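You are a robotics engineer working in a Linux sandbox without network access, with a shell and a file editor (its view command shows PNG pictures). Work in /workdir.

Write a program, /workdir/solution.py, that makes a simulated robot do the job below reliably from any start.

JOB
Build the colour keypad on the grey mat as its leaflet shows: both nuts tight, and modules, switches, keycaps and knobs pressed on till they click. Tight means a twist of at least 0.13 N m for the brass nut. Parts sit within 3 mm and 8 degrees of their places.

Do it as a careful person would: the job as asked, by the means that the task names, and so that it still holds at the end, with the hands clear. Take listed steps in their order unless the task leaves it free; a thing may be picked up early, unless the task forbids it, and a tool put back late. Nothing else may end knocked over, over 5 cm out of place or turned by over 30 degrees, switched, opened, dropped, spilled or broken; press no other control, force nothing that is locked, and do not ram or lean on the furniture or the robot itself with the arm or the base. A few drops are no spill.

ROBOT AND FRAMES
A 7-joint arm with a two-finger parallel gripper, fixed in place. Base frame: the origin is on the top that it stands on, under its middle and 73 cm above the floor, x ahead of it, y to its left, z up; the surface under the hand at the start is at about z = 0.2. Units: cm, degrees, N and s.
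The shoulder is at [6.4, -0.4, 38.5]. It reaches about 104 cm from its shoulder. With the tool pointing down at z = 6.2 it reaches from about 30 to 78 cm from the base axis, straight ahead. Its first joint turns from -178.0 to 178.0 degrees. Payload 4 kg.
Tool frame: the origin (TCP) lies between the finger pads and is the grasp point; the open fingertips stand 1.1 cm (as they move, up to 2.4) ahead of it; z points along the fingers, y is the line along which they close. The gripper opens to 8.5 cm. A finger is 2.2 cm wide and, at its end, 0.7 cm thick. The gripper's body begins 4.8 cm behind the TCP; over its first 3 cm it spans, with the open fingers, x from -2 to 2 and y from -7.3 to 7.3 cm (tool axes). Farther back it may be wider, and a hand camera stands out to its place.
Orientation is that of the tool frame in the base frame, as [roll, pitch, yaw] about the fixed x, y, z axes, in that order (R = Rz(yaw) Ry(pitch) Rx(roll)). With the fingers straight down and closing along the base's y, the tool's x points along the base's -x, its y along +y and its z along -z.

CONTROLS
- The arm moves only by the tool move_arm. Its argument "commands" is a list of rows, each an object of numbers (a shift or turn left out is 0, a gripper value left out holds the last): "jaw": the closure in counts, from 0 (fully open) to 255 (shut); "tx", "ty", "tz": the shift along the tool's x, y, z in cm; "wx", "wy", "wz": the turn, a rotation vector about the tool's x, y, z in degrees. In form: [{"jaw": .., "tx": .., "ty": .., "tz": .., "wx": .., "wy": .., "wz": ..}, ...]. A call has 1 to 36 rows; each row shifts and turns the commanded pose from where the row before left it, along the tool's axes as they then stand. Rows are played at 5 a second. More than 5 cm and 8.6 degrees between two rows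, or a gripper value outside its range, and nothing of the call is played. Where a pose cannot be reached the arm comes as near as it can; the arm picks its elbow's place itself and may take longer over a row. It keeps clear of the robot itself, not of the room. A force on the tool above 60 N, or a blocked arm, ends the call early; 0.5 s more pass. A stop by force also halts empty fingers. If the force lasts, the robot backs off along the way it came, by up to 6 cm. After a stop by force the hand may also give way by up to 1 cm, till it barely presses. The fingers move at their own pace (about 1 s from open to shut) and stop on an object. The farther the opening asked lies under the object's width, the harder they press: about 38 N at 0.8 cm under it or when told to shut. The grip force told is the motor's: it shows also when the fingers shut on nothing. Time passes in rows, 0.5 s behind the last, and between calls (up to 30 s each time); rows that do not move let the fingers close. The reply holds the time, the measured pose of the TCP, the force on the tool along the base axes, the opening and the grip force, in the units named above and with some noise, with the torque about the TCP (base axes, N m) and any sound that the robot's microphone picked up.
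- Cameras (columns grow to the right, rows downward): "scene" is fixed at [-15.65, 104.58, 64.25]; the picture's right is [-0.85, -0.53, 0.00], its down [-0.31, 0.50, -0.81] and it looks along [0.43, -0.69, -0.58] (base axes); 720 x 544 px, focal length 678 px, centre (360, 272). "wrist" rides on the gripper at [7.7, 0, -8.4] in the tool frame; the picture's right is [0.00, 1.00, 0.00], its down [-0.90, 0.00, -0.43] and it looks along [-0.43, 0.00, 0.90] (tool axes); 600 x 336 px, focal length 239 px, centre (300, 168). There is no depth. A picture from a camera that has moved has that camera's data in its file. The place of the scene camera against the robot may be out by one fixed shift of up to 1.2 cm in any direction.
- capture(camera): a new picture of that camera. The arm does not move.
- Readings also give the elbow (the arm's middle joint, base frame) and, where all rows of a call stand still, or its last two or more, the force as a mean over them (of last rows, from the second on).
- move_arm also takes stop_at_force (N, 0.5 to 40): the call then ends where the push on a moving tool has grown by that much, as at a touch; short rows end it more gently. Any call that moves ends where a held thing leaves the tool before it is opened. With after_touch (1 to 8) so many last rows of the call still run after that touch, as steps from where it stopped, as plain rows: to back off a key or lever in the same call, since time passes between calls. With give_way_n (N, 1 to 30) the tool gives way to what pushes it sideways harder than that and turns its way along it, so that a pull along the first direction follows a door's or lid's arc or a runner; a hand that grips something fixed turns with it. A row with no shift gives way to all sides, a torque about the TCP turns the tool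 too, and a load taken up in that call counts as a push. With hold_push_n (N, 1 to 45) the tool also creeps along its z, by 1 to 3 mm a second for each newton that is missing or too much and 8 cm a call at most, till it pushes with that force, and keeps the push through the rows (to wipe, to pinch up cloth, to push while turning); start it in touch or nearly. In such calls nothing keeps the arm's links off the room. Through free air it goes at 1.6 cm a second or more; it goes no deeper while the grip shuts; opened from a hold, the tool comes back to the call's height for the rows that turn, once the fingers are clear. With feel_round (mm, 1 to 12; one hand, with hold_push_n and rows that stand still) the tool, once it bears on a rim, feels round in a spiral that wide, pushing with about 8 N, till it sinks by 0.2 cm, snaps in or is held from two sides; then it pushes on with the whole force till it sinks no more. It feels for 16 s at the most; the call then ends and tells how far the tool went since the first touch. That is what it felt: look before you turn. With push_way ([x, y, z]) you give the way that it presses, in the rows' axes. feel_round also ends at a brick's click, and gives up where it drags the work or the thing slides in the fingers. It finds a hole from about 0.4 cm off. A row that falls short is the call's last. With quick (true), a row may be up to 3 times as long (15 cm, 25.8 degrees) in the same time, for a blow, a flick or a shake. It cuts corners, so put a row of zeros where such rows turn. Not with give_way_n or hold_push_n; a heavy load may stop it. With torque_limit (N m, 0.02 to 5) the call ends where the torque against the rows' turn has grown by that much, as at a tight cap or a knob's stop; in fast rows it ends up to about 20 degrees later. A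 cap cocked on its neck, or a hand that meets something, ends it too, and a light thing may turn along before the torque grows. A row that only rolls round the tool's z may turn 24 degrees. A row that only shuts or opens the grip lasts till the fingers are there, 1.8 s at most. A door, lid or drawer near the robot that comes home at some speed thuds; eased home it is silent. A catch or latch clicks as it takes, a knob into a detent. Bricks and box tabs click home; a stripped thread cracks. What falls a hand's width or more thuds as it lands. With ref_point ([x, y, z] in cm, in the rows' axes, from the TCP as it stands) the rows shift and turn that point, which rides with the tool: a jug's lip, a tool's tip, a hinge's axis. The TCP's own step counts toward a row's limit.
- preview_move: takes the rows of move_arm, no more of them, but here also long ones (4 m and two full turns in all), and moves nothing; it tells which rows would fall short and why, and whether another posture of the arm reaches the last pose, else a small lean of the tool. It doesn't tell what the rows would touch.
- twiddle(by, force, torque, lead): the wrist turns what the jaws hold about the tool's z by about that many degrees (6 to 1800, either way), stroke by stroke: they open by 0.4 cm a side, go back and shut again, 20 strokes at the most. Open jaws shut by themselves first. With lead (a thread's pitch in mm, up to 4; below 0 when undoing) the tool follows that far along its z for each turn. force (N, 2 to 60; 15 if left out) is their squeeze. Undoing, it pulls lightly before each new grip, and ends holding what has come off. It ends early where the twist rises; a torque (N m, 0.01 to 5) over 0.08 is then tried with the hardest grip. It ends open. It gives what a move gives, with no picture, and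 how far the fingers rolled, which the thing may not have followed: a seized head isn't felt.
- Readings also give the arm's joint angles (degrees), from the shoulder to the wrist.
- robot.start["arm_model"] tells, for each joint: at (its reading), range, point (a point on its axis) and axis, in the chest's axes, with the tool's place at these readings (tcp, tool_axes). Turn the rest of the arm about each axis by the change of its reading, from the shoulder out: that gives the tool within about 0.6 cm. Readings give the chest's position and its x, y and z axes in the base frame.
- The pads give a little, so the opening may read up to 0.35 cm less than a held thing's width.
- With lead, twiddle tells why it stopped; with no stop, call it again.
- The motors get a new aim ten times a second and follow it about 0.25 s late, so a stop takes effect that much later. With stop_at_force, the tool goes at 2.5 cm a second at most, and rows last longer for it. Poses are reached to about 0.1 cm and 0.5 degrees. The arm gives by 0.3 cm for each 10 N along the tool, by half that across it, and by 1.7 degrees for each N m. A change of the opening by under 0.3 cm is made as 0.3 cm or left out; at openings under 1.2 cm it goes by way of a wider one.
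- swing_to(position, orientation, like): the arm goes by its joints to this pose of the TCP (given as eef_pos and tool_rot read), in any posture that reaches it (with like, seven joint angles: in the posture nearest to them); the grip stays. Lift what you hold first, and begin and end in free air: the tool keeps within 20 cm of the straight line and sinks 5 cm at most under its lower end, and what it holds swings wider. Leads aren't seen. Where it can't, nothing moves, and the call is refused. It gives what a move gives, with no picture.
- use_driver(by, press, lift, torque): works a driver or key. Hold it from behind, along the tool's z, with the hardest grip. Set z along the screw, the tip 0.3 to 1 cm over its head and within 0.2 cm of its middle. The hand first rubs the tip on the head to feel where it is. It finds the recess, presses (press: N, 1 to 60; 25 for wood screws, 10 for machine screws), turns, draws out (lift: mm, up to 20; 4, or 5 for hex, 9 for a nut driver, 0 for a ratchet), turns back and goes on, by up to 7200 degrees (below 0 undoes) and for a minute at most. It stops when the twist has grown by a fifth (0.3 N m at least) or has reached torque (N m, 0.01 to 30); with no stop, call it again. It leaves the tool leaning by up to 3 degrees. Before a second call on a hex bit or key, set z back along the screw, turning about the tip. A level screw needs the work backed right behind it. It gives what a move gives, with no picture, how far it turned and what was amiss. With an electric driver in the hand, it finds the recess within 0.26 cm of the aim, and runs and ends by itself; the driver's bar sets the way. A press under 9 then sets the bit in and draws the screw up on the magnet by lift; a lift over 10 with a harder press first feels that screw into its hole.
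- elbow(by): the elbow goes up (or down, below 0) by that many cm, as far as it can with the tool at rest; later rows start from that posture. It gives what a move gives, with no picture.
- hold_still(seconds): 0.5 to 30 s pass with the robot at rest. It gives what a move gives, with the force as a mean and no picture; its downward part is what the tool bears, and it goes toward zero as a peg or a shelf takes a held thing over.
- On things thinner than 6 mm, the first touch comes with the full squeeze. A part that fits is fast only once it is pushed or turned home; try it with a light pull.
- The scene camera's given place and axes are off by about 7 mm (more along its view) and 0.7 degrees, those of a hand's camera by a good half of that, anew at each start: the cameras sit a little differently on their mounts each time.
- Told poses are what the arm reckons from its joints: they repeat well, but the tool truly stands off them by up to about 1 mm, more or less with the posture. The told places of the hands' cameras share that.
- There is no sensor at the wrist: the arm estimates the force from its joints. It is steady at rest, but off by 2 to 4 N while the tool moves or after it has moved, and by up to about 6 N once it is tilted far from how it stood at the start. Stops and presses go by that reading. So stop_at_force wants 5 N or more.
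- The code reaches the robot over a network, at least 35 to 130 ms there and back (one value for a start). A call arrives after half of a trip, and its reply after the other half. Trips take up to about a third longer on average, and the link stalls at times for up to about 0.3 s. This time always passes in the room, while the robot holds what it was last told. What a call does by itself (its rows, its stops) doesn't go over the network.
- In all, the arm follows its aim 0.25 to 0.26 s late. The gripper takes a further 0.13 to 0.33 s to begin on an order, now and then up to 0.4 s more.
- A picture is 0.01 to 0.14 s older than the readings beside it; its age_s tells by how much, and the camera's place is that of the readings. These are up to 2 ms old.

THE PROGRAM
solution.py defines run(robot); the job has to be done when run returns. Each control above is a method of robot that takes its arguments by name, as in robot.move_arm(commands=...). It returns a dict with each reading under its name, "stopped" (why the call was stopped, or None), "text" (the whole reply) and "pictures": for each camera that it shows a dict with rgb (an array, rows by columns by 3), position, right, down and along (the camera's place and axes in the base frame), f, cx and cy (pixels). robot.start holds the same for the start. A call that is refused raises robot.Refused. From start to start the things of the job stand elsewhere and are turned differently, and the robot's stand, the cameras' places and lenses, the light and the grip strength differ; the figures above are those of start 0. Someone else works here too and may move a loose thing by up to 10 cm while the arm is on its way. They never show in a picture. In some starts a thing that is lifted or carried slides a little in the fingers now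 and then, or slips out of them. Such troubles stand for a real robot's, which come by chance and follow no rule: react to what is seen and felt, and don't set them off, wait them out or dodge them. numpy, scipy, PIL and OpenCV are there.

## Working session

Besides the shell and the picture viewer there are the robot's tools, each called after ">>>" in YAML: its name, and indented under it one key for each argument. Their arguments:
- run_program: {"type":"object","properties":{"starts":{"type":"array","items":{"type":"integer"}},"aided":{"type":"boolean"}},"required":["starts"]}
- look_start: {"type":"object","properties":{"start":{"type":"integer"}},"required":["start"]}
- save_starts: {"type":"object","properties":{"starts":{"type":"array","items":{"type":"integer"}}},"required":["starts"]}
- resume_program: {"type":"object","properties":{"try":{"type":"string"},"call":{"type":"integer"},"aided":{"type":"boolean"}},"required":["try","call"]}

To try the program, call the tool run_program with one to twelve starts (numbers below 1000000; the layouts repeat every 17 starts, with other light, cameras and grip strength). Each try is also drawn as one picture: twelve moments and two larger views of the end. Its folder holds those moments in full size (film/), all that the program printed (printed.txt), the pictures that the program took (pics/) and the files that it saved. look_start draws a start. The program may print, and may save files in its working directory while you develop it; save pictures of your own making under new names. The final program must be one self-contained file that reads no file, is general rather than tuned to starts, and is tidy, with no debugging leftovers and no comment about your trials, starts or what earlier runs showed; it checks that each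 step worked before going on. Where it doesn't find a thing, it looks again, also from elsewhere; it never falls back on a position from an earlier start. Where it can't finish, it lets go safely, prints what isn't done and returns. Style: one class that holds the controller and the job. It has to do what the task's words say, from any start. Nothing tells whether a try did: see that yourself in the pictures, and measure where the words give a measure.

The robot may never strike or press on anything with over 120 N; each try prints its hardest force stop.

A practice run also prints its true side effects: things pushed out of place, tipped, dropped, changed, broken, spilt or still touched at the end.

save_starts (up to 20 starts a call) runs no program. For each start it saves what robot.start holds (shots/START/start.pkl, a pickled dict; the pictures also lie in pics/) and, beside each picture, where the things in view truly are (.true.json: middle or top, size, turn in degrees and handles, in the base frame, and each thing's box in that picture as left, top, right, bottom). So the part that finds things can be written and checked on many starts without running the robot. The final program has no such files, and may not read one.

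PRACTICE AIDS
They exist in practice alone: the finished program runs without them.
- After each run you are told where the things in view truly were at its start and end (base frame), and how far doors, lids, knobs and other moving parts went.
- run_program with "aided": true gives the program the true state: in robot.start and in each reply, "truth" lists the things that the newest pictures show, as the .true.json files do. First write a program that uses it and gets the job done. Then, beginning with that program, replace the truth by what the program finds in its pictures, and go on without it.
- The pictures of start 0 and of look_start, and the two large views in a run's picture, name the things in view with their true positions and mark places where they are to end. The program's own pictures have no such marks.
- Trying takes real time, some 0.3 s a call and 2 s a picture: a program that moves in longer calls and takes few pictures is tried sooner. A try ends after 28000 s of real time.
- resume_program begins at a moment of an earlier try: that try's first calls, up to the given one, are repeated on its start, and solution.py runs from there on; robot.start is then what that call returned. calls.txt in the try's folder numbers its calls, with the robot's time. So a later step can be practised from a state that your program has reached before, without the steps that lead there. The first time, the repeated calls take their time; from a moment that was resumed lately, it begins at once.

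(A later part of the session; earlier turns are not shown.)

```bash
cd /workdir && cat src/e_reach.py src/f_trouble.py src/g_controller.py
```

```text
# ------------------------------------------------------------------------------------ arm and room

SHOULDER = np.array([6.0, 0.0, 38.5])
UPPER_ARM, FOREARM, HAND_LENGTH = 42.1, 31.4, 30.95
STRETCH = (27.0, 72.0)
STAND = [block("dark", 24, 35, 6, 10.5, 0, 3.5), block("dark", 21, 14, 0, 45, 0.5),
         block("dark", 14, 14, 10, 90, -5.5, 17)]
ROBOT_SOLIDS = [block("dark", 24, 35, 6, 10.5, 0, 3.5), drum("dark", 12, 0, 6), drum("dark", 9, 10, 45)]
LEAFLET = shift(0, 17.8, -MAT_TOP) @ turn(x=60)
LEAFLET_BULK = [block("dark", 42.6, 33, -30, 0.2, 0, 15.5)]
OTHER_LEAFLET = [block("dark", 50, 36, -30, 0.8, -59, 16)]
MAT_HALF = np.array([27.5, 16.0])
OTHER_KIT = [block("dark", 13.2, 22, 0, 5.5, -38.4, -3), block("dark", 51, 30, 0, 15, -64.5, 1)]
SURVEY = (-18, -3.5, 11), (-22, 0, 22)
SEARCHES = [((-22, -6, 14), (-26, -9, 9, 26)), ((-28, -14, 2, 20), (-32, -16, 0, 16, 32)),
            ((-25, -17, -9, 0, 9, 17), (-28, -14, 0, 14, 28))]
HOVER = 6.3
PROVEN = 5.0
LEANS = (-40, 60)
TIGHT, NUT_PITCH, THREAD = 0.17, 0.7, 2100
JAW_OPENINGS = ((0.0, 0.48, 1.12, 1.84, 2.52, 3.52, 5.24, 6.84, 8.52), (255, 240, 220, 200, 180, 150, 100, 50, 0))


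@dataclass
class Grasp:
    """A way to take a thing. spin turns the thing's frame to the pair of sides that the fingers meet."""

    tool: np.ndarray
    opening: float
    lean: float
    spin: float
    cost: float
    rough: bool = False
    room: float = 0.0


def upright(position, heading):
    """The tool pose with the fingers straight down and the camera's side toward the heading."""
    return frame(*position, heading) @ turn(x=180)


def heading_of(tool):
    return np.degrees(np.arctan2(tool[0, 1], -tool[1, 1]))


def wrist_of(tool):
    """The middle of the wrist, from the shoulder."""
    return tool[:3, 3] - HAND_LENGTH * tool[:3, 2] - SHOULDER


def bearing_of(tool):
    wrist = wrist_of(tool)
    return np.degrees(np.arctan2(wrist[1], wrist[0]))


def outward_at(point):
    """The heading away from the robot."""
    return np.degrees(np.arctan2(point[1], point[0] - SHOULDER[0]))


def in_reach(tool):
    wrist = wrist_of(tool)
    return STRETCH[0] <= norm(wrist) <= STRETCH[1] and norm(wrist[:2]) > 22


def natural_joints(tool, roll):
    """Roughly the joint angles for a tool pose with the elbow straight up and the forearm unturned."""
    wrist = wrist_of(tool)
    elbow = np.arccos(np.clip((wrist @ wrist - UPPER_ARM ** 2 - FOREARM ** 2) / (2 * UPPER_ARM * FOREARM), -1, 1))
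    shoulder = np.arctan2(norm(wrist[:2]), wrist[2]) - np.arctan2(
        FOREARM * np.sin(elbow), UPPER_ARM + FOREARM * np.cos(elbow))
    hand = np.pi - np.arctan2(tool[:2, 2] @ unit(wrist[:2]), -tool[2, 2])
    return np.degrees([0, shoulder, 0, elbow, 0, hand - shoulder - elbow, 0]) + [bearing_of(tool), 0, 0, 0, 0, 0, roll]


def lean_of(tool):
    return 180 - tilt_of(tool)


def leaned(tool, pivot, axis, angle):
    return shift(*pivot) @ turn(*(axis * angle)) @ shift(*-np.asarray(pivot)) @ tool


def backed(tool, distance):
    return tool @ shift(z=-distance)


def nearest_on(way, pose):
    """The pose nearest to a given one on the straight pieces between some poses."""
    def offset(other):
        step = inverse(pose) @ other
        return np.r_[step[:3, 3], rotation_vector(step) / 10]

    offsets = np.array([offset(other) for other in way])
    steps = np.diff(offsets, axis=0)
    shares = np.clip(-np.sum(offsets[:-1] * steps, 1) / np.maximum(np.sum(steps ** 2, 1), 1e-12), 0, 1)
    index = norm(offsets[:-1] + shares[:, None] * steps, axis=1).argmin()
    step = inverse(way[index]) @ way[index + 1]
    return way[index] @ shift(*(step[:3, 3] * shares[index])) @ turn(*(rotation_vector(step) * shares[index]))


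def squared(grip):
    """A part's pose in the tool frame once the fingers have centred it and turned its faces flat against them."""
    across = np.sign(grip[1, 1]) * np.array([0.0, 1.0, 0.0])
    swing = np.cross(grip[:3, 1], across)
    middle = carry(grip, (0, 0, 0.7))
    swing = np.degrees(np.arcsin(min(norm(swing), 1))) * unit(swing)
    return shift(middle[0], 0, middle[2]) @ turn(*swing) @ shift(*-middle) @ grip


def seated(pose, seat):
    error = inverse(seat) @ pose
    return norm(error[:3, 3]) < 0.45 and norm(rotation_vector(error)) < 2.5


def righting_cost(tip, lean):
    """How awkward it is to take a toppled part at some lean of the hand, and then to tip it up by one side."""
    afters = [lean + tip] if abs(tip) < 135 else [lean - 90, lean + 90]
    return min(1.5 * abs(after - np.clip(after, *LEANS)) + (lean ** 2 + after ** 2) / 200 for after in afters)


def finger_depth(tool, opening):
    """The height of the fingertips' lowest corner."""
    return carry(tool, oblong(2.2, opening + 1.4, fingertip(opening)))[:, 2].min()


def strung(outlines, count):
    """Points strung evenly along the sides of some outlines."""
    return np.vstack([outline + share * (np.roll(outline, 1, 0) - outline)
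                      for outline in outlines for share in np.arange(count) / count])


@cache
def hand_points(opening):
    """Points on the outside of the fingers, the gripper, the camera and the wrist, in the tool frame."""
    tip, half = fingertip(opening), opening / 2
    fingers = [oblong(2.2, thick, tip - back, 0, side * (half + thick / 2))
               for side in (-1, 1) for back, thick in ((0, 0.7), (0.8, 0.75), (2.2, 1.3))]
    body = [oblong(3.2, 2.2, tip - 4.0, 0, side * (half + 1.1)) for side in (-1, 1)]
    body += [oblong(4, 2 * max(half + 3.1, 5.5), z) for z in (-4.0, -7.8)]
    body += [oblong(4, 4.5, z, 8.2) for z in (-7.5, -12)] + [oblong(4, 4.5, -13, -8)]
    body += [disc(4.8, z)[::2] for z in (-9, -15, -22, -30)]
    return np.vstack([strung(fingers, 5), strung(body, 2)])


def bulk_points(thing):
    """Points on the outside of a thing, in its own frame."""
    return np.vstack([strung(body.levels, 5 if norm(body.high - body.low) < 8 else 30) for body in thing.bulk])


def distances(points, pose, solids):
    """The signed distance of each point from the nearest of the boxes round some solids."""
    low, high = np.array([body.low for body in solids]), np.array([body.high for body in solids])
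    outside = np.abs(carry(inverse(pose), points)[:, None] - (low + high) / 2) - (high - low) / 2
    return (norm(outside.clip(0), axis=2) + outside.max(2).clip(max=0)).min(1)


class Trouble(Exception):
    """Something went wrong that another try may put right."""


class Stuck(Trouble):
    """The arm cannot get to a pose."""


class Missing(Trouble):
    """A thing is nowhere to be found."""


class KeypadBuilder:
    """Drives the arm and builds the keypad."""

    def __init__(self, robot):
        self.robot = robot
        self.state = robot.start
        self.aim = self.tool()
        self.opening = self.state["grip_width"]
        self.mount = inverse(self.aim) @ told_camera(robot.start["pictures"]["wrist"])
        self.neutral = neutral_colour(robot.start["pictures"]["wrist"]["rgb"])
        self.mat = None
        self.leaflet = None
        self.things = []
        self.letdowns = []
        self.held = None
        self.fallen = None
        self.clicked = False
        self.keypad = None
        self.done = []

    # ---- moving

    def tool(self):
        pose = shift(*self.state["eef_pos"])
        pose[:3, :3] = Rotation.from_euler("xyz", self.state["tool_rot"], degrees=True).as_matrix()
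        return pose

    @property
    def roll(self):
        """How far the wrist stands rolled from its middle."""
        joints, tool = self.state["joint angles"], self.tool()
        return joints[4] + joints[6] + wrap(heading_of(tool) - bearing_of(tool) - joints[4] - joints[6])

    def call(self, control, **arguments):
        try:
            self.state = getattr(self.robot, control)(**arguments)
        except self.robot.Refused as refusal:
            raise Stuck(f"{control} was refused: {refusal}") from refusal
        self.clicked |= "snap" in str(self.state.get("heard"))

    def rows_along(self, path):
        rows = []
        for start, end in zip([self.aim, *path], path):
            step = inverse(start) @ end
            rows.append(dict(zip(("tx", "ty", "tz", "wx", "wy", "wz"),
                                 np.r_[step[:3, 3], rotation_vector(step)].tolist())))
        return rows

    def play(self, path, opening=None, **options):
        """Moves through a list of poses; tells whether it came to the end without a stop."""
        for first in range(0, len(path), 36):
            piece = path[first:first + 36]
            rows = self.rows_along(piece)
            if opening is not None:
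                self.opening = opening
                rows[0]["jaw"] = float(np.interp(opening, *JAW_OPENINGS))
            self.call("move_arm", commands=rows, **options)
            stopped = self.state["stopped"] or any("out of reach" in name for name in self.state)
            if "hold_push_n" in options or norm(self.tool()[:3, 3] - piece[-1][:3, 3]) > 1.0 and not stopped:
                self.aim = self.tool()
            elif stopped:
                on_line = "row's line" in self.state["text"]
                self.aim = nearest_on([self.aim, *piece], self.tool()) if on_line else self.tool()
            else:
                self.aim = piece[-1]
            self.check_hold()
            if stopped:
                return False
        return True

    def check_hold(self):
        if self.held and (self.state["grip_width"] < self.opening + 0.6
                          or "left the tool" in (self.state["stopped"] or "")):
            self.fallen, self.held = self.held, None
            self.fallen.pose = self.tool() @ self.fallen.grip
            raise Trouble(f"the {self.fallen.kind} slipped out of the fingers")

    def swing(self, goal, like):
        """Goes by the joints to a pose, in the posture nearest to some joint angles; tells whether it could."""
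        try:
            self.call("swing_to", position=goal[:3, 3].tolist(), like=[float(angle) for angle in like],
                      orientation=Rotation.from_matrix(goal[:3, :3]).as_euler("xyz", degrees=True).tolist())
        except Stuck:
            return False
        self.aim = self.tool() if self.state["stopped"] else goal
        self.check_hold()
        return not self.state["stopped"]

    def settle(self, goal):
        """Goes by the joints to a pose close by, which ends any doubt about where the arm is commanded to be."""
        if not self.swing(goal, self.state["joint angles"]):
            self.aim = self.tool()

    def align(self, goal, within=0.035, lever=1.0):
        """Makes the last short way to a pose in free air, as exactly as the arm can; lever weighs the turn."""
        for _ in range(2):
            self.settle(goal)
            error = inverse(goal) @ self.tool()
            if norm(error[:2, 3]) + lever * abs(error[1, 0]) < within:
                break

    def rise_to(self, height):
        return self.aim[2, 3] >= height or self.glide(shift(z=height - self.aim[2, 3]) @ self.aim)

    def untwist(self):
        """Turns the elbow and the forearm back where they have drifted round."""
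        joints = self.state["joint angles"]
        if max(abs(joints[2]), abs(joints[4])) > 48 and lean_of(self.aim) < 20 and self.rise_to(HOVER + 7):
            self.swing(self.aim, natural_joints(self.aim, np.clip(self.roll, -170, 170)))

    def regroup(self):
        """Brings the arm from wherever it has stuck to an easy posture over the mat."""
        home = upright(carry(self.mat, (0, -3, 24)), 0)
        home = upright(home[:3, 3], bearing_of(home))
        for _ in range(4):
            if self.rise_to(HOVER + 14):
                self.swing(home, natural_joints(home, 0))
                return
            self.play(self.line(self.aim, upright(home[:3, 3], heading_of(self.aim)))[:2])

    def can_follow(self, path):
        """Whether the arm says that it can go along a path."""
        path = [path[index] for index in np.linspace(0, len(path) - 1, min(len(path), 36)).astype(int)]
        try:
            return "every row is in reach" in self.robot.preview_move(commands=self.rows_along(path))["text"]
        except self.robot.Refused:
            return False

    def roll_at(self, goal):
        """How far the wrist would stand rolled from its middle at a pose."""
        roll = wrap(heading_of(goal) - bearing_of(goal))
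        other = roll - np.sign(roll) * 360
        return other if abs(other) < 190 and abs(other - self.roll) < abs(roll - self.roll) else roll

    def line(self, start, goal, stride=4.5, sweep=None):
        """Poses on the straight way between two poses; sweep is the turn about the vertical."""
        first, last = heading_of(start), heading_of(goal)
        sweep = wrap(last - first) if sweep is None else sweep
        lean = rotation_vector(inverse(turn(z=-first) @ start) @ turn(z=-last) @ goal)
        way = goal[:3, 3] - start[:3, 3]
        count = int(max(1, np.ceil(norm(way) / stride), np.ceil((abs(sweep) + norm(lean)) / 8)))
        return [nudged(start, np.r_[way * share, 0, 0, sweep * share]) @ turn(*(lean * share))
                for share in np.arange(1, count + 1) / count]

    def glide(self, goal, opening=None, stride=4.5, rest=0, **options):
        return self.play(self.line(self.aim, goal, stride) + [goal] * rest, opening, **options)

    def route(self, goal, height):
        """Up to a height of the TCP, across within reach, and down to the goal."""
        def raised(pose):
            return shift(z=max(0.0, height - pose[2, 3])) @ pose
        sweep = self.roll_at(goal) - self.roll + wrap(bearing_of(goal) - bearing_of(self.aim))
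        sweep += wrap(heading_of(goal) - heading_of(self.aim) - sweep)
        across = self.line(raised(self.aim), raised(goal), 4.0, sweep)
        for index, pose in enumerate(across[:-1]):
            wrist = wrist_of(pose)
            radius = np.sqrt(max(np.clip(norm(wrist), *STRETCH) ** 2 - wrist[2] ** 2, 22 ** 2))
            across[index] = shift(*(unit(wrist[:2]) * radius - wrist[:2])) @ pose
        path = [self.aim]
        for pose in [raised(self.aim), *across, goal]:
            if not np.allclose(pose, path[-1], atol=1e-4):
                path += self.line(path[-1], pose, 4.9)
        return path[1:]

    def clear_route(self, goal, opening):
        """The lowest route to a pose that clears everything."""
        lowest = HOVER + fingertip(opening) * min(-goal[2, 2], -self.aim[2, 2])
        routes = []
        for height in (lowest, lowest + 4, lowest + 9, lowest + 16):
            path = self.route(goal, height)
            room = min((self.room(pose, self.opening) for pose in path if pose[2, 3] > lowest - 0.01), default=9)
            routes.append((room, path))
            if room > 1.0:
                break
        return max(routes, key=lambda entry: entry[0])[1]

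    def can_reach(self, tool):
        """Whether a pose can be come at and left along the fingers; only a far lean puts that in doubt."""
        if lean_of(tool) < 22:
            return True
        self.untwist()
        return self.can_follow(self.clear_route(backed(tool, 6), self.opening) + [backed(tool, 3), tool])

    def safe_stretch(self, path):
        """How many poses of a path can be played before a straight wrist might flip over."""
        rolls = np.unwrap([heading_of(pose) - bearing_of(pose) for pose in [self.aim, *path]], period=360)
        straight = [abs(natural_joints(pose, 0)[5]) < 28 for pose in path]
        rolled = np.cumsum(np.abs(np.diff(rolls)) * straight)
        return len(path) if not path or rolled[-1] < 80 else max(1, np.searchsorted(rolled, 65))

    def travel(self, goal, opening=None, rest=2):
        """Goes to a pose through free air."""
        stops = 0
        for _ in range(10):
            self.untwist()
            path = self.clear_route(goal, self.state["grip_width"] if opening is None else opening)
            count = self.safe_stretch(path)
            if not self.play(path[:count] + [goal] * (rest if count == len(path) else 0), opening):
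                self.trace("STUCK")
                self.regroup()
                stops += 1
            elif count == len(path):
                return
            if stops > 1:
                break
        raise Stuck("the arm could not get where it had to")

    def fixtures(self):
        """The robot's stand, the leaflet, and the kit next door with its leaflet."""
        return [(np.eye(4), STAND), (self.leaflet, LEAFLET_BULK), (self.mat, OTHER_KIT),
                (self.mat @ LEAFLET, OTHER_LEAFLET)]

    def clearances(self, points, ignore=()):
        """How far each of some points is from the room and the things in it."""
        if self.mat is None:
            return np.full(len(points), np.inf)
        low, high = points.min(0) - 5, points.max(0) + 5
        near = [thing for thing in self.things if thing not in ignore and (
            thing.kind not in SMALL or np.all((low < thing.pose[:3, 3]) & (thing.pose[:3, 3] < high)))]
        return np.min([distances(points, pose, solids) for pose, solids in
                       self.fixtures() + [(thing.pose, thing.bulk) for thing in near]], axis=0)

    def room(self, tool, opening, ignore=()):
        """The clearance of the hand and what it holds."""
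        points = hand_points(round(opening, 1))
        if self.held:
            points = np.vstack([points, carry(self.held.grip, bulk_points(self.held))])
        return self.clearances(carry(tool, points), ignore).min()

    def floor_at(self, point):
        return MAT_TOP if np.all(np.abs(carry(inverse(self.mat), point)[:2]) < MAT_HALF) else 0.0

    # ---- looking

    def look(self):
        picture, tool = self.robot.capture(camera="wrist")["pictures"]["wrist"], self.tool()
        view = make_view(picture, tool @ self.mount, self.neutral)
        view.tool = tool
        view.blockers = [(tool, finger_solids(self.state["grip_width"]))]
        if self.held:
            view.blockers.append((tool @ self.held.grip, self.held.bulk))
        return view

    def behind(self, view, things):
        """The view with what some things hide left out."""
        return SimpleNamespace(**{**vars(view), "blockers": view.blockers + [
            (thing.pose, thing.bulk) for thing in things]})

    def viewpoint(self, target, distance, heading, pitch, squint):
        """A pose from which the camera looks down on a point, leaning only as far as it has to.

        pitch turns the tool about its y, and squint is the angle from the tool's z to the line of sight.
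        """
        axes = upright((0, 0, 0), heading) @ turn(y=pitch)
        axis = np.cross(UP, unit(np.append(target[:2] - SHOULDER[:2], 0)))
        for farther, angle in product((0, 3, 7), sorted(range(-44, 45, 4), key=abs)):
            sight = self.mount[:3, 3] + carry(turn(y=-squint), (0, 0, distance + farther))
            pose = leaned(shift(*(target - carry(axes, sight))) @ axes, target, axis, angle)
            low = carry(pose, hand_points(round(self.opening, 1)))[:, 2].min()
            if 30 < norm(wrist_of(pose)) < 71 and low > HOVER - 1 and self.room(pose, self.opening) > 1.5:
                return pose
        return None

    def look_at(self, target, distance, headings, pitch=12.0, squint=12.0):
        for heading in headings:
            pose = self.viewpoint(np.asarray(target, float), distance, heading, pitch, squint)
            if pose is not None:
                try:
                    self.travel(pose)
                except Stuck:
                    continue
                return self.look()
        return None
```

```bash
cd /workdir && cat src/h_survey.py
```

```text
    # ---- taking stock

    def take_mat(self, pose):
        """Keeps the mat's frame with its y toward the leaflet, which stands on the side away from the robot."""
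        self.mat = pose if carry(inverse(pose), SHOULDER)[1] < 0 else pose @ turn(z=180)
        self.leaflet = self.mat @ LEAFLET

    def views_of_the_table(self):
        """First the scene camera's picture, then pictures from high above, all round the robot."""
        picture = self.robot.start["pictures"]["scene"]
        yield [make_view(picture, told_camera(picture), neutral_colour(picture["rgb"]))]
        views = []
        for bearing in range(-100, 101, 40):
            pose = turn(z=bearing) @ upright((48, 0, 40), 0) @ turn(y=22)
            if self.swing(pose, natural_joints(pose, 0)):
                views.append(self.look())
        yield views

    def find_mat(self):
        """Finds the mat, takes its grey as the neutral colour, and gives a view of all of it."""
        for views in self.views_of_the_table():
            self.take_mat(scan(views, MODELS["mat"], MAT_TOP, (15, 0), 65, 1.5, range(180), True).pose)
            yaw = yaw_of(self.mat)
            if view := self.look_at(carry(self.mat, (0, 6, 0)), 46, [yaw + 90]):
                spots = project(view, carry(self.mat, MODELS["mat"].point * 0.8))
                self.neutral = np.median(sample(cv2.blur(view.picture["rgb"], (5, 5)), spots[None])[0], axis=0)
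                view = self.look()
                found = scan([view], MODELS["mat"], MAT_TOP, self.mat[:2, 3], 6, 2.5, yaw + np.arange(-5, 6), True)
                self.take_mat(refine([view], MODELS["mat"], found.pose).pose)
                if found.score > 0.15:
                    return view
            self.mat = None
        raise Missing("the grey mat was not found")

    def survey(self, rows, columns):
        heading, views = yaw_of(self.mat) + 90, []
        for index, across in enumerate(rows):
            for along in columns[::(-1) ** index]:
                views.append(self.look_at(carry(self.mat, (along, across, 0)), 23, [heading, heading + 180]))
        return [view for view in views if view]

    def search(self, views, kind, middle, within, heights):
        """The likeliest pose of a large part that lies at one of some heights, or None."""
        found = max((scan(views, OUTLINES[kind], z, middle, within, 3.5, range(0, PARTS[kind].period, 2))
                     for z in heights), key=lambda entry: entry.score)
        return refine_long(views, MODELS[kind], found.pose).pose if found.score > PARTS[kind].chance else None

    def calibrate_camera(self, plate, far_views):
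        """Finds how the wrist camera sits, from near and far views of the plate; gives the plate's pose."""
        radial = outward_at(plate[:3, 3])
        views = [self.look_at(carry(plate, (along, 0, 0.3)), 18.5, [radial + heading], pitch)
                 for along, heading, pitch in ((-4, -100, 0), (-4, 0, 20), (4, 0, -12), (4, 100, 0))]
        views = [view for view in views if view]
        if len(views) < 3:
            return None
        rough = calibrate(views, self.mount, plate, 1.0, [plate_in_view(view, plate) for view in views])
        level = RACK_TOP if rough.plate[2, 3] > 0.7 else MAT_TOP
        fit = calibrate(views, rough.mount, shift(z=level - rough.plate[2, 3]) @ rough.plate, 1e-3)
        if fit.support < 0.4:
            return None
        for view in far_views:
            view.camera = view.tool @ fit.mount
            if refine([view], MODELS["plate"], fit.plate).support > 0.45:
                views.append(view)
        fit = calibrate(views, fit.mount, fit.plate, 1e-3)
        self.mount = fit.mount
        return fit.plate

    def take_stock(self):
        overview = self.find_mat()
        for rows, columns in [SURVEY, *SEARCHES[:2]]:
            views = self.survey(rows, columns)
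            plate = self.search(views, "plate", self.mat[:2, 3], 36, [RACK_TOP])
            if plate is not None and (plate := self.calibrate_camera(plate, views)) is not None:
                break
        else:
            raise Missing("the plate was not found")
        for view in [overview, *views]:
            view.camera = view.tool @ self.mount
        self.take_mat(refine_long([overview], MODELS["mat"], self.mat, 1.6, 1.2).pose)
        self.take_mat(refine(views, MODELS["mat"], self.mat).pose)
        self.leaflet = refine_long([overview, *views], MODELS["leaflet"], self.leaflet, 4.4, 0.8).pose
        self.things = [Thing("plate", plate)]
        for kind, heights in (("board", [RACK_TOP, MAT_TOP]), ("base", [MAT_TOP]), ("rack", [MAT_TOP])):
            middle, within = (self.mat[:2, 3], 11) if kind == "rack" else (self.mat[:2, 3], 38)
            pose = self.search([self.behind(view, self.things) for view in views], kind, middle, within, heights)
            if pose is not None:
                self.things.append(Thing(kind, pose))
        for view in views:
            self.note_parts(view, middle_of_view(view), 24)
        for thing in self.things:
            thing.sure = thing.kind not in SMALL or thing.merit > 0.15 and not self.on_the_edge(thing)

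    def look_under_the_parts(self):
        """Looks at the rack and round it, which the board and the plate hid till they were taken off."""
        middle = carry(self.mat, (0, 4, 0))
        views = self.views_over(middle)
        pose = self.search([self.behind(view, [self.keypad]) for view in views], "rack", middle[:2], 8, [MAT_TOP])
        if pose is not None:
            self.things = [thing for thing in self.things if thing.kind != "rack"] + [Thing("rack", pose, sure=True)]
        for view in views:
            self.note_parts(view, middle, 14)

    def on_our_side(self, point):
        """Whether a point lies where this kit's parts can: not under the robot, the leaflet or the other kit."""
        along, across, _ = carry(inverse(self.mat), point)
        other_kit = along < -31 and -17 < across < 17
        leaflets = min(distances([point], pose, solids)[0] for pose, solids in self.fixtures()[1::2]) < 0.3
        return not other_kit and not leaflets and norm(point[:2]) > 13 and abs(along) < 45 and -36 < across < 28

    def on_the_edge(self, thing):
        """Whether a small part lies so near the mat's edge that it may stand askew."""
        return abs((np.abs(carry(inverse(self.mat), thing.middle)[:2]) - MAT_HALF).max()) < 1.6

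    def past(self, view, things):
        """The view with what the robot and some things hide left out."""
        view = self.behind(view, things)
        view.blockers.append((np.eye(4), ROBOT_SOLIDS))
        return view

    def note_parts(self, view, middle, within):
        """Adds what a view shows of upright small parts round a point to the evidence for each of them."""
        view = self.past(view, [thing for thing in self.things if not thing.plain])
        marks = [mark for mark in blobs(view, middle, within + 1.5) if self.on_our_side(mark.point)]
        fits = []
        for mark in marks:
            for kind in SMALL:
                if norm(mark.colour[1:] - PARTS[kind].hue) < 0.42:
                    poses = [frame(*mark.point[:2], self.floor_at(mark.point), yaw)
                             for yaw in range(0, PARTS[kind].period, 10 if PARTS[kind].period > 15 else 15)]
                    fits.append(locate(view, kind, poses, max(PARTS[kind].width / 2.4, 1.0)))
        for thing in self.things:
            if thing.plain and norm(thing.pose[:2, 3] - middle[:2]) < within:
                fits.append(locate(view, thing.kind, [thing.pose @ turn(z=yaw) for yaw in (-8, 0, 8)], 0.5))
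        fits = sorted((fit for fit in fits if fit and fit.score > 0.2), key=lambda fit: -fit.score)
        for fit in fits:
            fit.merit = max(fit.score - PARTS[fit.kind].chance, -0.03)
        for fit in fits:
            if any(other.kind not in KEYS and other.kind != fit.kind and apart(other.pose, fit.pose) < 1.7
                   and other.merit > (0 if fit.kind in KEYS else max(fit.merit, 0)) for other in fits):
                fit.merit = -0.15
        kept = []
        for thing in self.things:
            if thing.plain:
                same = [fit for fit in fits if fit.kind == thing.kind and apart(fit.pose, thing.pose) < 1.2]
                fits = [fit for fit in fits if fit not in same]
                if same:
                    thing.merit += same[0].merit
                    thing.pose, thing.score = same[0].pose, same[0].score
                elif norm(thing.pose[:2, 3] - middle[:2]) < within and in_sight(
                        view, carry(thing.pose, oblong(2, 2, 0.9))).all():
                    if all(norm(mark.point[:2] - thing.pose[:2, 3]) > 1.7 for mark in marks):
                        continue
                    thing.merit, thing.score = thing.merit - 0.2, 0.0
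            if not thing.plain or thing.merit > 0:
                kept.append(thing)
        for fit in fits:
            if fit.merit > 0 and not any(
                    fit.kind == thing.kind and apart(fit.pose, thing.pose) < 1.2 for thing in kept):
                kept.append(fit)
        self.things = kept

    # ---- finding what has moved or fallen

    def namesakes(self, thing):
        """A thing and every other guess at what lies in its place."""
        return [other for other in self.things if other is thing or thing.kind in SMALL and other.kind in SMALL
                and norm(other.middle[:2] - thing.middle[:2]) < 1.5]

    def forget(self, things):
        self.things = [thing for thing in self.things if thing not in things]

    def levels_at(self, point):
        """The heights of the surfaces that a small part near a point may lie on."""
        tops = [carry(thing.pose, body.high)[2] for thing in self.things if thing.kind not in SMALL
                for body in thing.bulk if body.high[0] - body.low[0] > 10 or body.high[1] - body.low[1] > 10
                if np.all(np.abs(carry(inverse(thing.pose), point) - (body.low + body.high) / 2)[:2]
                          < (body.high - body.low)[:2] / 2 + 1.2)]
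        return [self.floor_at(point), *sorted(tops)[-2:]]

    def views_round(self, point, distance=17.5):
        """Views of a point, aslant from three sides."""
        self.rise_to(HOVER + 2)
        if self.opening < 8:
            self.set_opening(8.5)
        turns = (-110, 0, 110) if self.roll < 0 else (110, 0, -110)
        views = [self.look_at(point, distance, outward_at(point) + heading * np.array([1, 0.6, 1.3]), 0, 24)
                 for heading in turns]
        return [view for view in views if view]

    def weigh(self, fit, views):
        """Takes off a fit's score what chance adds on the keypad's busy top; voids it where it cannot be right."""
        buried = self.clearances(fit.middle[None], [thing for thing in self.things if thing.kind in SMALL])[0] < 0.3
        if buried or not fit.score or norm(hue_at(views, fit.middle) - PARTS[fit.kind].hue) > 0.4:
            fit.score = 0.0
        fit.score -= 0.12 * (fit.middle[2] > 2.6)
        return fit

    def examine(self, thing):
        """Finds from close by how a small part lies; tells whether it is there and of its kind."""
        kind, views = thing.kind, [self.past(view, []) for view in self.views_round(thing.middle)]
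        levels = self.levels_at(thing.middle)
        fits = [self.weigh(fit_from_all_sides(views, kind, poses), views) for level in levels
                for poses in rest_poses(kind, np.append(thing.middle[:2], level))]
        best = max(fits, key=lambda fit: fit.score - 0.07 * fit.toppled)
        rivals = [fit_from_all_sides(views, other, rest_poses(other, np.append(best.middle[:2], levels[0]))[0])
                  for other in SMALL if other != kind and norm(np.subtract(PARTS[other].hue, PARTS[kind].hue)) < 0.3]
        self.trace("examined", thing.kind, len(views), " ".join(f"{f.kind[:2]}{tip_of(f.pose):.0f}:{f.score:.2f}" for f in fits + rivals), best.pose)
        if len(views) < 2 or best.score < 0.38 or any(
                rival.score > best.score and norm(rival.middle - best.middle) < 1.2 for rival in rivals):
            return False
        self.forget([*self.namesakes(best), thing])
        thing.pose, thing.score, thing.merit, thing.sure = best.pose, best.score, PROVEN, True
        self.things.append(thing)
        return True

    def letdowns_at(self, thing):
        """How often such a part has been expected in vain at a thing's place."""
        return sum(kind == thing.kind and norm(place[:2] - thing.middle[:2]) < 1.5 for kind, place in self.letdowns)

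    def suspects(self, kind, views, point, within, known):
        """Fits of a small part to whatever some views show round a point that is not known, the likeliest first."""
        spots = [np.append(mark.point[:2], self.floor_at(mark.point)) for view in views
                 for mark in blobs(self.past(view, known), middle_of_view(view), 24)
                 if norm(mark.colour[1:] - PARTS[kind].hue) < 0.8 and self.on_our_side(mark.point)]
        spots += [np.append(top[:2], self.levels_at(top)[-1])
                  for top in carry(self.keypad.pose, list(product(np.arange(-11, 12, 2.2), (-2, 0, 2), [0])))]
        tried, fits = [], []
        for spot in spots:
            if norm(spot[:2] - point[:2]) < within and all(norm(spot - other) > 1.2 for other in tried):
                tried.append(spot)
                near = sorted((view for view in views if in_sight(view, spot[None] + UP)[0]),
                              key=lambda view: norm(view.camera[:3, 3] - spot))[:3]
                fit = self.weigh(fit_from_all_sides(near, kind, sum(rest_poses(kind, spot, 30), []), 1.2), near)
                fit.merit = (fit.score - 0.1 * (len(near) < 2) - 0.15 * self.letdowns_at(fit)
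                             - norm(spot[:2] - point[:2]) / 200)
                if fit.score > 0.25 and all(norm(fit.middle - thing.middle) > 1.2 for thing in known):
                    fits.append(fit)
        return sorted(fits, key=lambda fit: -fit.merit)

    def seek(self, kind, views, point, within, known):
        """Examines the unknown objects that some views show round a point, till one proves to be a small part."""
        suspects, looked = self.suspects(kind, views, point, within, known), []
        self.trace("suspects", kind, " ".join(f"{fit.score:.2f}@{fit.middle[0]:.0f},{fit.middle[1]:.0f}" for fit in suspects[:14]))
        for suspect in suspects:
            if len(looked) < 4 and all(norm(suspect.middle - place) > 1.5 for place in looked):
                if self.examine(suspect):
                    return
                looked.append(suspect.middle)
                self.letdowns.append((kind, suspect.middle))

    def views_over(self, point):
        views = [self.look_at(np.append(point[:2], 0), 24, outward_at(point) + np.array([heading, heading + 180]))
                 for heading in (-60, 60)]
        return [view for view in views if view]

    def find_fallen(self, thing, within):
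        """Finds a large part near its last pose, even where it leans on something; tells whether it did."""
        self.forget([thing])
        point, kind = np.append(thing.pose[:2, 3], 1), thing.kind
        above = self.look_at(point, 30, yaw_of(thing.pose) + np.array([90, -90, 0, 180]))
        if above is None:
            return False
        views, fits = [above, *self.views_round(point, 25)], []
        for view in (above, self.behind(above, [other for other in self.things if other.kind in ("base", "plate")])):
            found = max((scan([view], OUTLINES[kind], z, point[:2], within, 3.5, range(0, PARTS[kind].period, 2))
                         for z in (MAT_TOP, RACK_TOP, 2.4)), key=lambda entry: entry.score)
            fits.append(fit_fallen(views, kind, shift(z=MAT_TOP - found.pose[2, 3]) @ found.pose))
        fit = max(fits, key=lambda entry: entry.support)
        self.trace("fallen", kind, [round(entry.support, 2) for entry in fits], fit.pose)
        if fit.support < 0.3:
            return False
        thing.pose = fit.pose
        for level in (MAT_TOP, RACK_TOP):
            if tilt_of(fit.pose) < 2 and abs(fit.pose[2, 3] - level) < 0.25:
                thing.pose = refine(views, MODELS[kind], frame(*fit.pose[:2, 3], level, yaw_of(fit.pose))).pose
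        self.things.append(thing)
        return True

    def look_again(self, thing):
        """Looks round the place where a thing was expected but has not been found."""
        self.forget([thing])
        if thing.kind not in SMALL:
            self.find_fallen(thing, 12)
            return
        self.letdowns.append((thing.kind, thing.middle))
        views = self.views_over(thing.middle)
        for view in views:
            self.note_parts(view, thing.middle, 14)
        if not self.candidates(thing.kind):
            self.seek(thing.kind, views, thing.middle, 12, [other for other in self.things if other.sure])

    def look_for_fallen(self):
        """Lets what has left the fingers come to rest, and looks for it where it fell."""
        thing, self.fallen = self.fallen, None
        self.call("hold_still", seconds=1.5)
        self.rise_to(self.aim[2, 3] + 5)
        if thing.kind in SMALL:
            point = np.append(thing.middle[:2], 1)
            self.seek(thing.kind, self.views_round(point, 23), point, 22, self.things)
        elif not self.find_fallen(thing, 10) and thing is self.keypad:
            self.keypad = self.find("base")

    def candidates(self, kind):
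        """The likely places of a kind of part, the surest first."""
        def lead(thing):
            return thing.merit - max((other.merit for other in self.namesakes(thing) if other is not thing), default=0)
        return sorted((thing for thing in self.things if thing.kind == kind and lead(thing) > 0
                       and (thing.merit > PROVEN - 1 or self.letdowns_at(thing) < 2)), key=lambda thing: -lead(thing))

    def find(self, kind):
        """A part of a kind; where none is known, the table is searched, wider and from other places each time."""
        for rows, columns in SEARCHES:
            if self.candidates(kind):
                break
            self.trace("search", kind)
            views = self.survey(rows, columns)
            if kind in SMALL:
                for view in views:
                    self.note_parts(view, middle_of_view(view), 24)
                if not self.candidates(kind):
                    self.seek(kind, views, self.mat[:3, 3], 99, [thing for thing in self.things if thing.kind not in SMALL
                                                                 or thing.sure and rows == SEARCHES[0][0]])
            else:
                pose = self.search([self.behind(view, self.things) for view in views], kind, self.mat[:2, 3], 38,
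                                   [RACK_TOP, MAT_TOP])
                if pose is not None:
                    self.things.append(Thing(kind, pose, sure=True))
        if not self.candidates(kind):
            raise Missing(f"the {kind} was not found")
        return self.candidates(kind)[0]
```

```bash
cd /workdir && cat src/i_hand.py
```

```text
    # ---- picking up and putting down

    def stances(self, centre, axes, width, leans):
        """The tool poses within reach that have the fingertips just past a point, at some leans."""
        straight = shift(*centre) @ axes @ shift(z=fingertip(width) - 0.5) @ turn(x=180)
        for lean in leans:
            tool = leaned(straight, centre, straight[:3, 1], lean)
            tool = backed(tool, max(0, self.floor_at(centre) + 0.05 - finger_depth(tool, width)) / -tool[2, 2])
            roll = abs(self.roll_at(tool))
            if in_reach(tool) and in_reach(backed(tool, 5)) and roll < 190 - 1.5 * abs(lean):
                yield tool, lean, roll

    def square_grasps(self, thing):
        """Ways to take a thing by the sides that it is fitted by, the handiest first."""
        entry, small, options = PARTS[thing.kind], thing.kind in SMALL, []
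        grips = [0.1] if small and self.on_the_edge(thing) else {entry.grip, max(entry.grip, 0.05)}
        leans = range(LEANS[0], LEANS[1] + 1, 5) if small else range(-30, 31, 5)
        for spin in range(0, 360, min(entry.period, 180)):
            pose = thing.pose @ turn(z=spin)
            if small and abs(pose[2, 1]) > 0.1:
                continue
            later = abs(self.roll_at(upright(self.keypad.pose[:3, 3], yaw_of(self.keypad.pose) + spin)))
            axes = turn(z=yaw_of(pose)) if small else shift(*-pose[:3, 3]) @ pose
            for grip, along in product(grips, [0] if small else np.arange(-10, 10.1, 0.5)):
                centre = thing.middle if small and thing.toppled else carry(pose, (along, 0, grip + 0.5))
                for tool, lean, roll in self.stances(centre, axes, entry.width, leans):
                    if small and thing.toppled:
                        cost = righting_cost(tip_of(pose), lean) + roll / 10
                    else:
                        cost = (0.5 * abs(lean) + 8 * bool(lean) + 2 * abs(along)
                                + max(roll, later * (entry.period == 360)) / 60)
                    options += [Grasp(tool, min(entry.width + 2 * gap, 8.5), lean, spin * (entry.period < 180),
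                                      cost + extra + 20 * max(0, grip - entry.grip)) for gap, extra in ((0.7, 0), (0.35, 3))]
        return sorted(options, key=lambda option: option.cost)[:400]

    def rough_grasps(self, thing):
        """Ways to take a small part anyhow, only to move it to a better place."""
        corners, options = carry(thing.pose, MODELS[thing.kind].corners), []
        for spin, offset in product(range(0, 360, 30), (0, -0.7, 0.7)):
            axes = turn(z=yaw_of(thing.pose) + spin)
            width = np.ptp(corners @ axes[:3, 1])
            for tool, lean, roll in self.stances(thing.middle + offset * axes[:3, 0], axes, width, range(-30, 31, 15)):
                cost = abs(lean) + 15 * abs(offset) + 15 * bool(spin % 90) + roll / 60
                options.append(Grasp(tool, width + 0.8, lean, 0, cost, rough=True))
        return sorted(options, key=lambda option: option.cost)

    def room_for(self, grasp, ignore):
        """The clearance of the hand on the last of its way to a grasp."""
        return min(self.room(backed(grasp.tool, back), grasp.opening, ignore) - 0.1 * back for back in (0, 1.2, 2.5, 5))

    def plan_grasp(self, thing, ignore=()):
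        """The handiest way to take a thing that keeps the hand clear of the others, or None."""
        tight = []
        for option in self.square_grasps(thing) + (self.rough_grasps(thing) if thing.kind in SMALL else []):
            option.room = self.room_for(option, [*self.namesakes(thing), *ignore])
            if option.room > 0.25 and self.can_reach(option.tool):
                return option
            if -0.1 < option.room <= 0.25:
                tight.append(option)
        tight.sort(key=lambda option: -option.room)
        return next((option for option in tight if self.can_reach(option.tool)), None)

    def clear_away(self, thing, kept):
        """Moves a small part to a free place, away from a thing that stands for the room to be kept."""
        if self.pick_up(thing):
            self.things.append(kept)
            try:
                self.put_aside()
            finally:
                self.forget([kept])
        else:
            self.look_again(thing)

    def make_room(self, thing):
        """Moves away a small part that keeps the hand from another thing; tells whether there was one."""
        others = [other for other in self.things if other.kind in SMALL and other not in self.namesakes(thing)]
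        grasp = self.plan_grasp(thing, others)
        for other in others if grasp else []:
            rest = [third for third in self.things if third is not other]
            if self.room_for(grasp, rest) < 0.25 and self.plan_grasp(other):
                kept = Thing(thing.kind, shift(*thing.middle[:2]), merit=0.0)
                kept.bulk = lump(10, 10, 2)
                self.clear_away(other, kept)
                return True
        return False

    def approach(self, tool, opening=None):
        """Goes to where the fingertips wait over a pose, and looks."""
        tips = carry(tool, (0, 0, fingertip(self.opening if opening is None else opening)))
        self.travel(backed(tool, max(HOVER - tips[2], 2.0) / -tool[2, 2]), opening, 0)
        self.settle(self.aim)
        return self.look()

    def close_in(self, goal, force=9.0, stride=0.5):
        """Goes straight to a pose, feeling for anything in the way; tells whether it got there."""
        return self.glide(goal, stride=stride, rest=1, stop_at_force=force)

    def set_opening(self, opening):
        self.play([self.aim], opening)

    def check_place(self, thing, view, examined):
        """Corrects a thing's pose by a view; tells whether it is still there."""
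        shape = MODELS[thing.kind]
        if examined:
            pose = refine([view], shape, thing.pose, reaches=(2.5, 2, 1.5)).pose
            thing.pose = pose if apart(pose, thing.pose) < 0.3 else thing.pose
            return borne_out(view, shape, thing.pose) > 0.3
        if thing.kind in SMALL:
            before = thing.pose
            self.note_parts(view, thing.pose[:3, 3], 6.5)
            return thing in self.things and thing.score > 0.52 and apart(thing.pose, before) < 0.7
        fit = refine_long([view], shape, thing.pose)
        self.trace("check", thing.kind, fit.support, inverse(thing.pose) @ fit.pose)
        if fit.support > 0.3:
            thing.pose = fit.pose
            self.note_parts(view, thing.pose[:3, 3], 9)
        return fit.support > 0.3

    def pick_up(self, thing):
        """Takes a thing and lifts it clear; gives the grasp used, or None if the thing was not as expected."""
        entry, examined = PARTS[thing.kind], False
        for _ in range(5):
            if thing.kind in SMALL and not (examined or thing.sure and thing.plain):
                if not (examined := self.examine(thing)):
                    return None
            plan = self.plan_grasp(thing)
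            if plan is None:
                self.trace("hemmed", thing.kind, thing.pose)
                if self.make_room(thing):
                    continue
                return None
            before = thing.pose
            if not self.check_place(thing, self.approach(plan.tool, plan.opening), examined):
                if examined or thing.kind not in SMALL or thing not in self.things:
                    return None
                thing.sure = False
                continue
            thing.pose = nearest_twin(thing.kind, thing.pose, before)
            plan.tool = thing.pose @ inverse(before) @ plan.tool
            room = min(self.room(backed(plan.tool, back), plan.opening, self.namesakes(thing)) for back in (0, 2))
            if apart(thing.pose, before) < 0.8 and norm(rotation_vector(inverse(before) @ thing.pose)) < 8 \
                    and room > min(plan.room, 0.25) - 0.15:
                break
        else:
            return None
        self.trace("grasp", thing.kind, thing.pose, thing.score, thing.merit, plan.lean, plan.rough, plan.room)
        above = self.aim
        self.glide(backed(plan.tool, 2.2))
        arrived = self.close_in(plan.tool)
        if arrived:
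            if abs(self.height_over(plan.tool)) > 0.06 and lean_of(plan.tool) < 1:
                self.settle(plan.tool)
            self.set_opening(0.0 if plan.rough or entry.width < 2.5 else entry.width - 1.5)
        width = self.state["grip_width"]
        square = abs(width - entry.width + 0.1) < 0.4 and (thing.kind not in SOCKETS or self.height_over(plan.tool) < 0.2)
        if not arrived or not (width > 0.8 if plan.rough else square):
            self.set_opening(plan.opening)
            self.glide(above)
            return None
        thing.grip = inverse(self.tool()) @ thing.pose @ turn(z=plan.spin)
        if not plan.rough:
            thing.grip = squared(thing.grip)
        self.forget(self.namesakes(thing))
        self.held = thing
        self.glide(backed(self.aim, norm(above[:3, 3] - self.aim[:3, 3])), stride=1.5)
        return plan

    def release(self, rise=4.0):
        """Opens the fingers a little and draws them back."""
        width, self.held = self.state["grip_width"], None
        self.set_opening(min(width + (0.7 if width < 5 else 1.3), 8.5))
        self.glide(backed(self.aim, rise), rest=2)

    def tool_for(self, pose):
        """The tool pose that puts the held thing down at a pose, with the fingers just off the table."""
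        goal = pose @ inverse(self.held.grip)
        depth = finger_depth(goal, self.state["grip_width"])
        return shift(z=max(0.03, self.floor_at(pose[:3, 3]) + 0.05 - depth)) @ goal

    def put_at(self, pose):
        thing, goal = self.held, self.tool_for(pose)
        self.trace("set down", thing.kind, pose, lean_of(goal))
        self.travel(shift(z=1.5) @ goal, rest=0)
        self.close_in(goal, 6.0 + lean_of(goal) / 15, 0.3)
        thing.pose, thing.merit, thing.sure = pose, 1.0, tilt_of(pose) < 1
        self.things.append(thing)
        self.release()

    def set_down(self, poses):
        """Puts the held thing down at the first of some poses that the hand can get to."""
        for pose in poses:
            goal = self.tool_for(pose)
            ways = [shift(z=1.5) @ goal] + [backed(goal, back) for back in (0, 2.5, 5)]
            if all(map(in_reach, ways)) and abs(self.roll_at(goal)) < 165 - 1.5 * lean_of(goal) and all(
                    self.room(way, self.state["grip_width"] + 1) > 0.4 for way in ways) and self.can_reach(goal):
                self.put_at(pose)
                return
        raise Trouble(f"there is no room to put the {self.held.kind} down")

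    def free_poses(self, tips):
        """Poses for the held part on free spots of the mat, by its tip first and then by nearness to the hand."""
        thing = self.held
        spots = carry(self.mat, [(along, across, 0) for along in range(-24, 25, 2) for across in range(-13, 14, 2)])
        radii, room = norm(spots[:, :2] - SHOULDER[:2], axis=1), self.clearances(spots + UP)
        cost = norm(spots - self.aim[:3, 3], axis=1) + 30 * (3.5 - room).clip(0) + 99 * (np.abs(radii - 49) > 17)
        for tip in tips:
            tool = turn(y=tip) @ inverse(thing.grip)
            if tool[2, 2] < 0 and LEANS[0] - 1 < np.degrees(np.arcsin(tool[2, 0])) < LEANS[1] + 1:
                roomy = (3 * np.abs(radii - 48) + 10 * (7 - room).clip(0)) * (abs(tip) > 45)
                for spot in spots[np.argsort(cost + roomy)][:60]:
                    poses = [resting(thing.kind, spot, yaw, tip) for yaw in range(0, 360, 20)]
                    yield from sorted(poses, key=lambda pose: abs(self.roll_at(pose @ inverse(thing.grip))))[:8]

    def put_aside(self):
        """Puts the held small part down as nearly upright as the hand can."""
        square = abs(self.held.grip[1, 1]) > 0.99
        self.set_down(self.free_poses((0, 10, -10, 20, -20, 90, -90, 105, -105, 180) if square else
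                                      (tip_of(self.held.pose),)))

    def empty_hand(self):
        """Puts down what the hand still holds: a small part on a free spot, a large one where it came from."""
        if self.held and self.held.kind in SMALL:
            self.rise_to(self.aim[2, 3] + 3)
            self.settle(self.aim)
            self.put_aside()
        elif self.held:
            self.put_at(self.held.pose)

    def fetch(self, kind):
        """Takes a part so that it hangs straight under the fingers."""
        for _ in range(12):
            thing = self.find(kind)
            plan = self.pick_up(thing)
            if plan is None:
                self.trace("missed", kind, thing.pose, thing.score)
                self.look_again(thing)
            elif kind in SMALL and (plan.lean or plan.rough or thing.toppled or self.on_the_edge(thing)):
                self.put_aside()
            else:
                return
        raise Trouble(f"the {kind} could not be taken")
```

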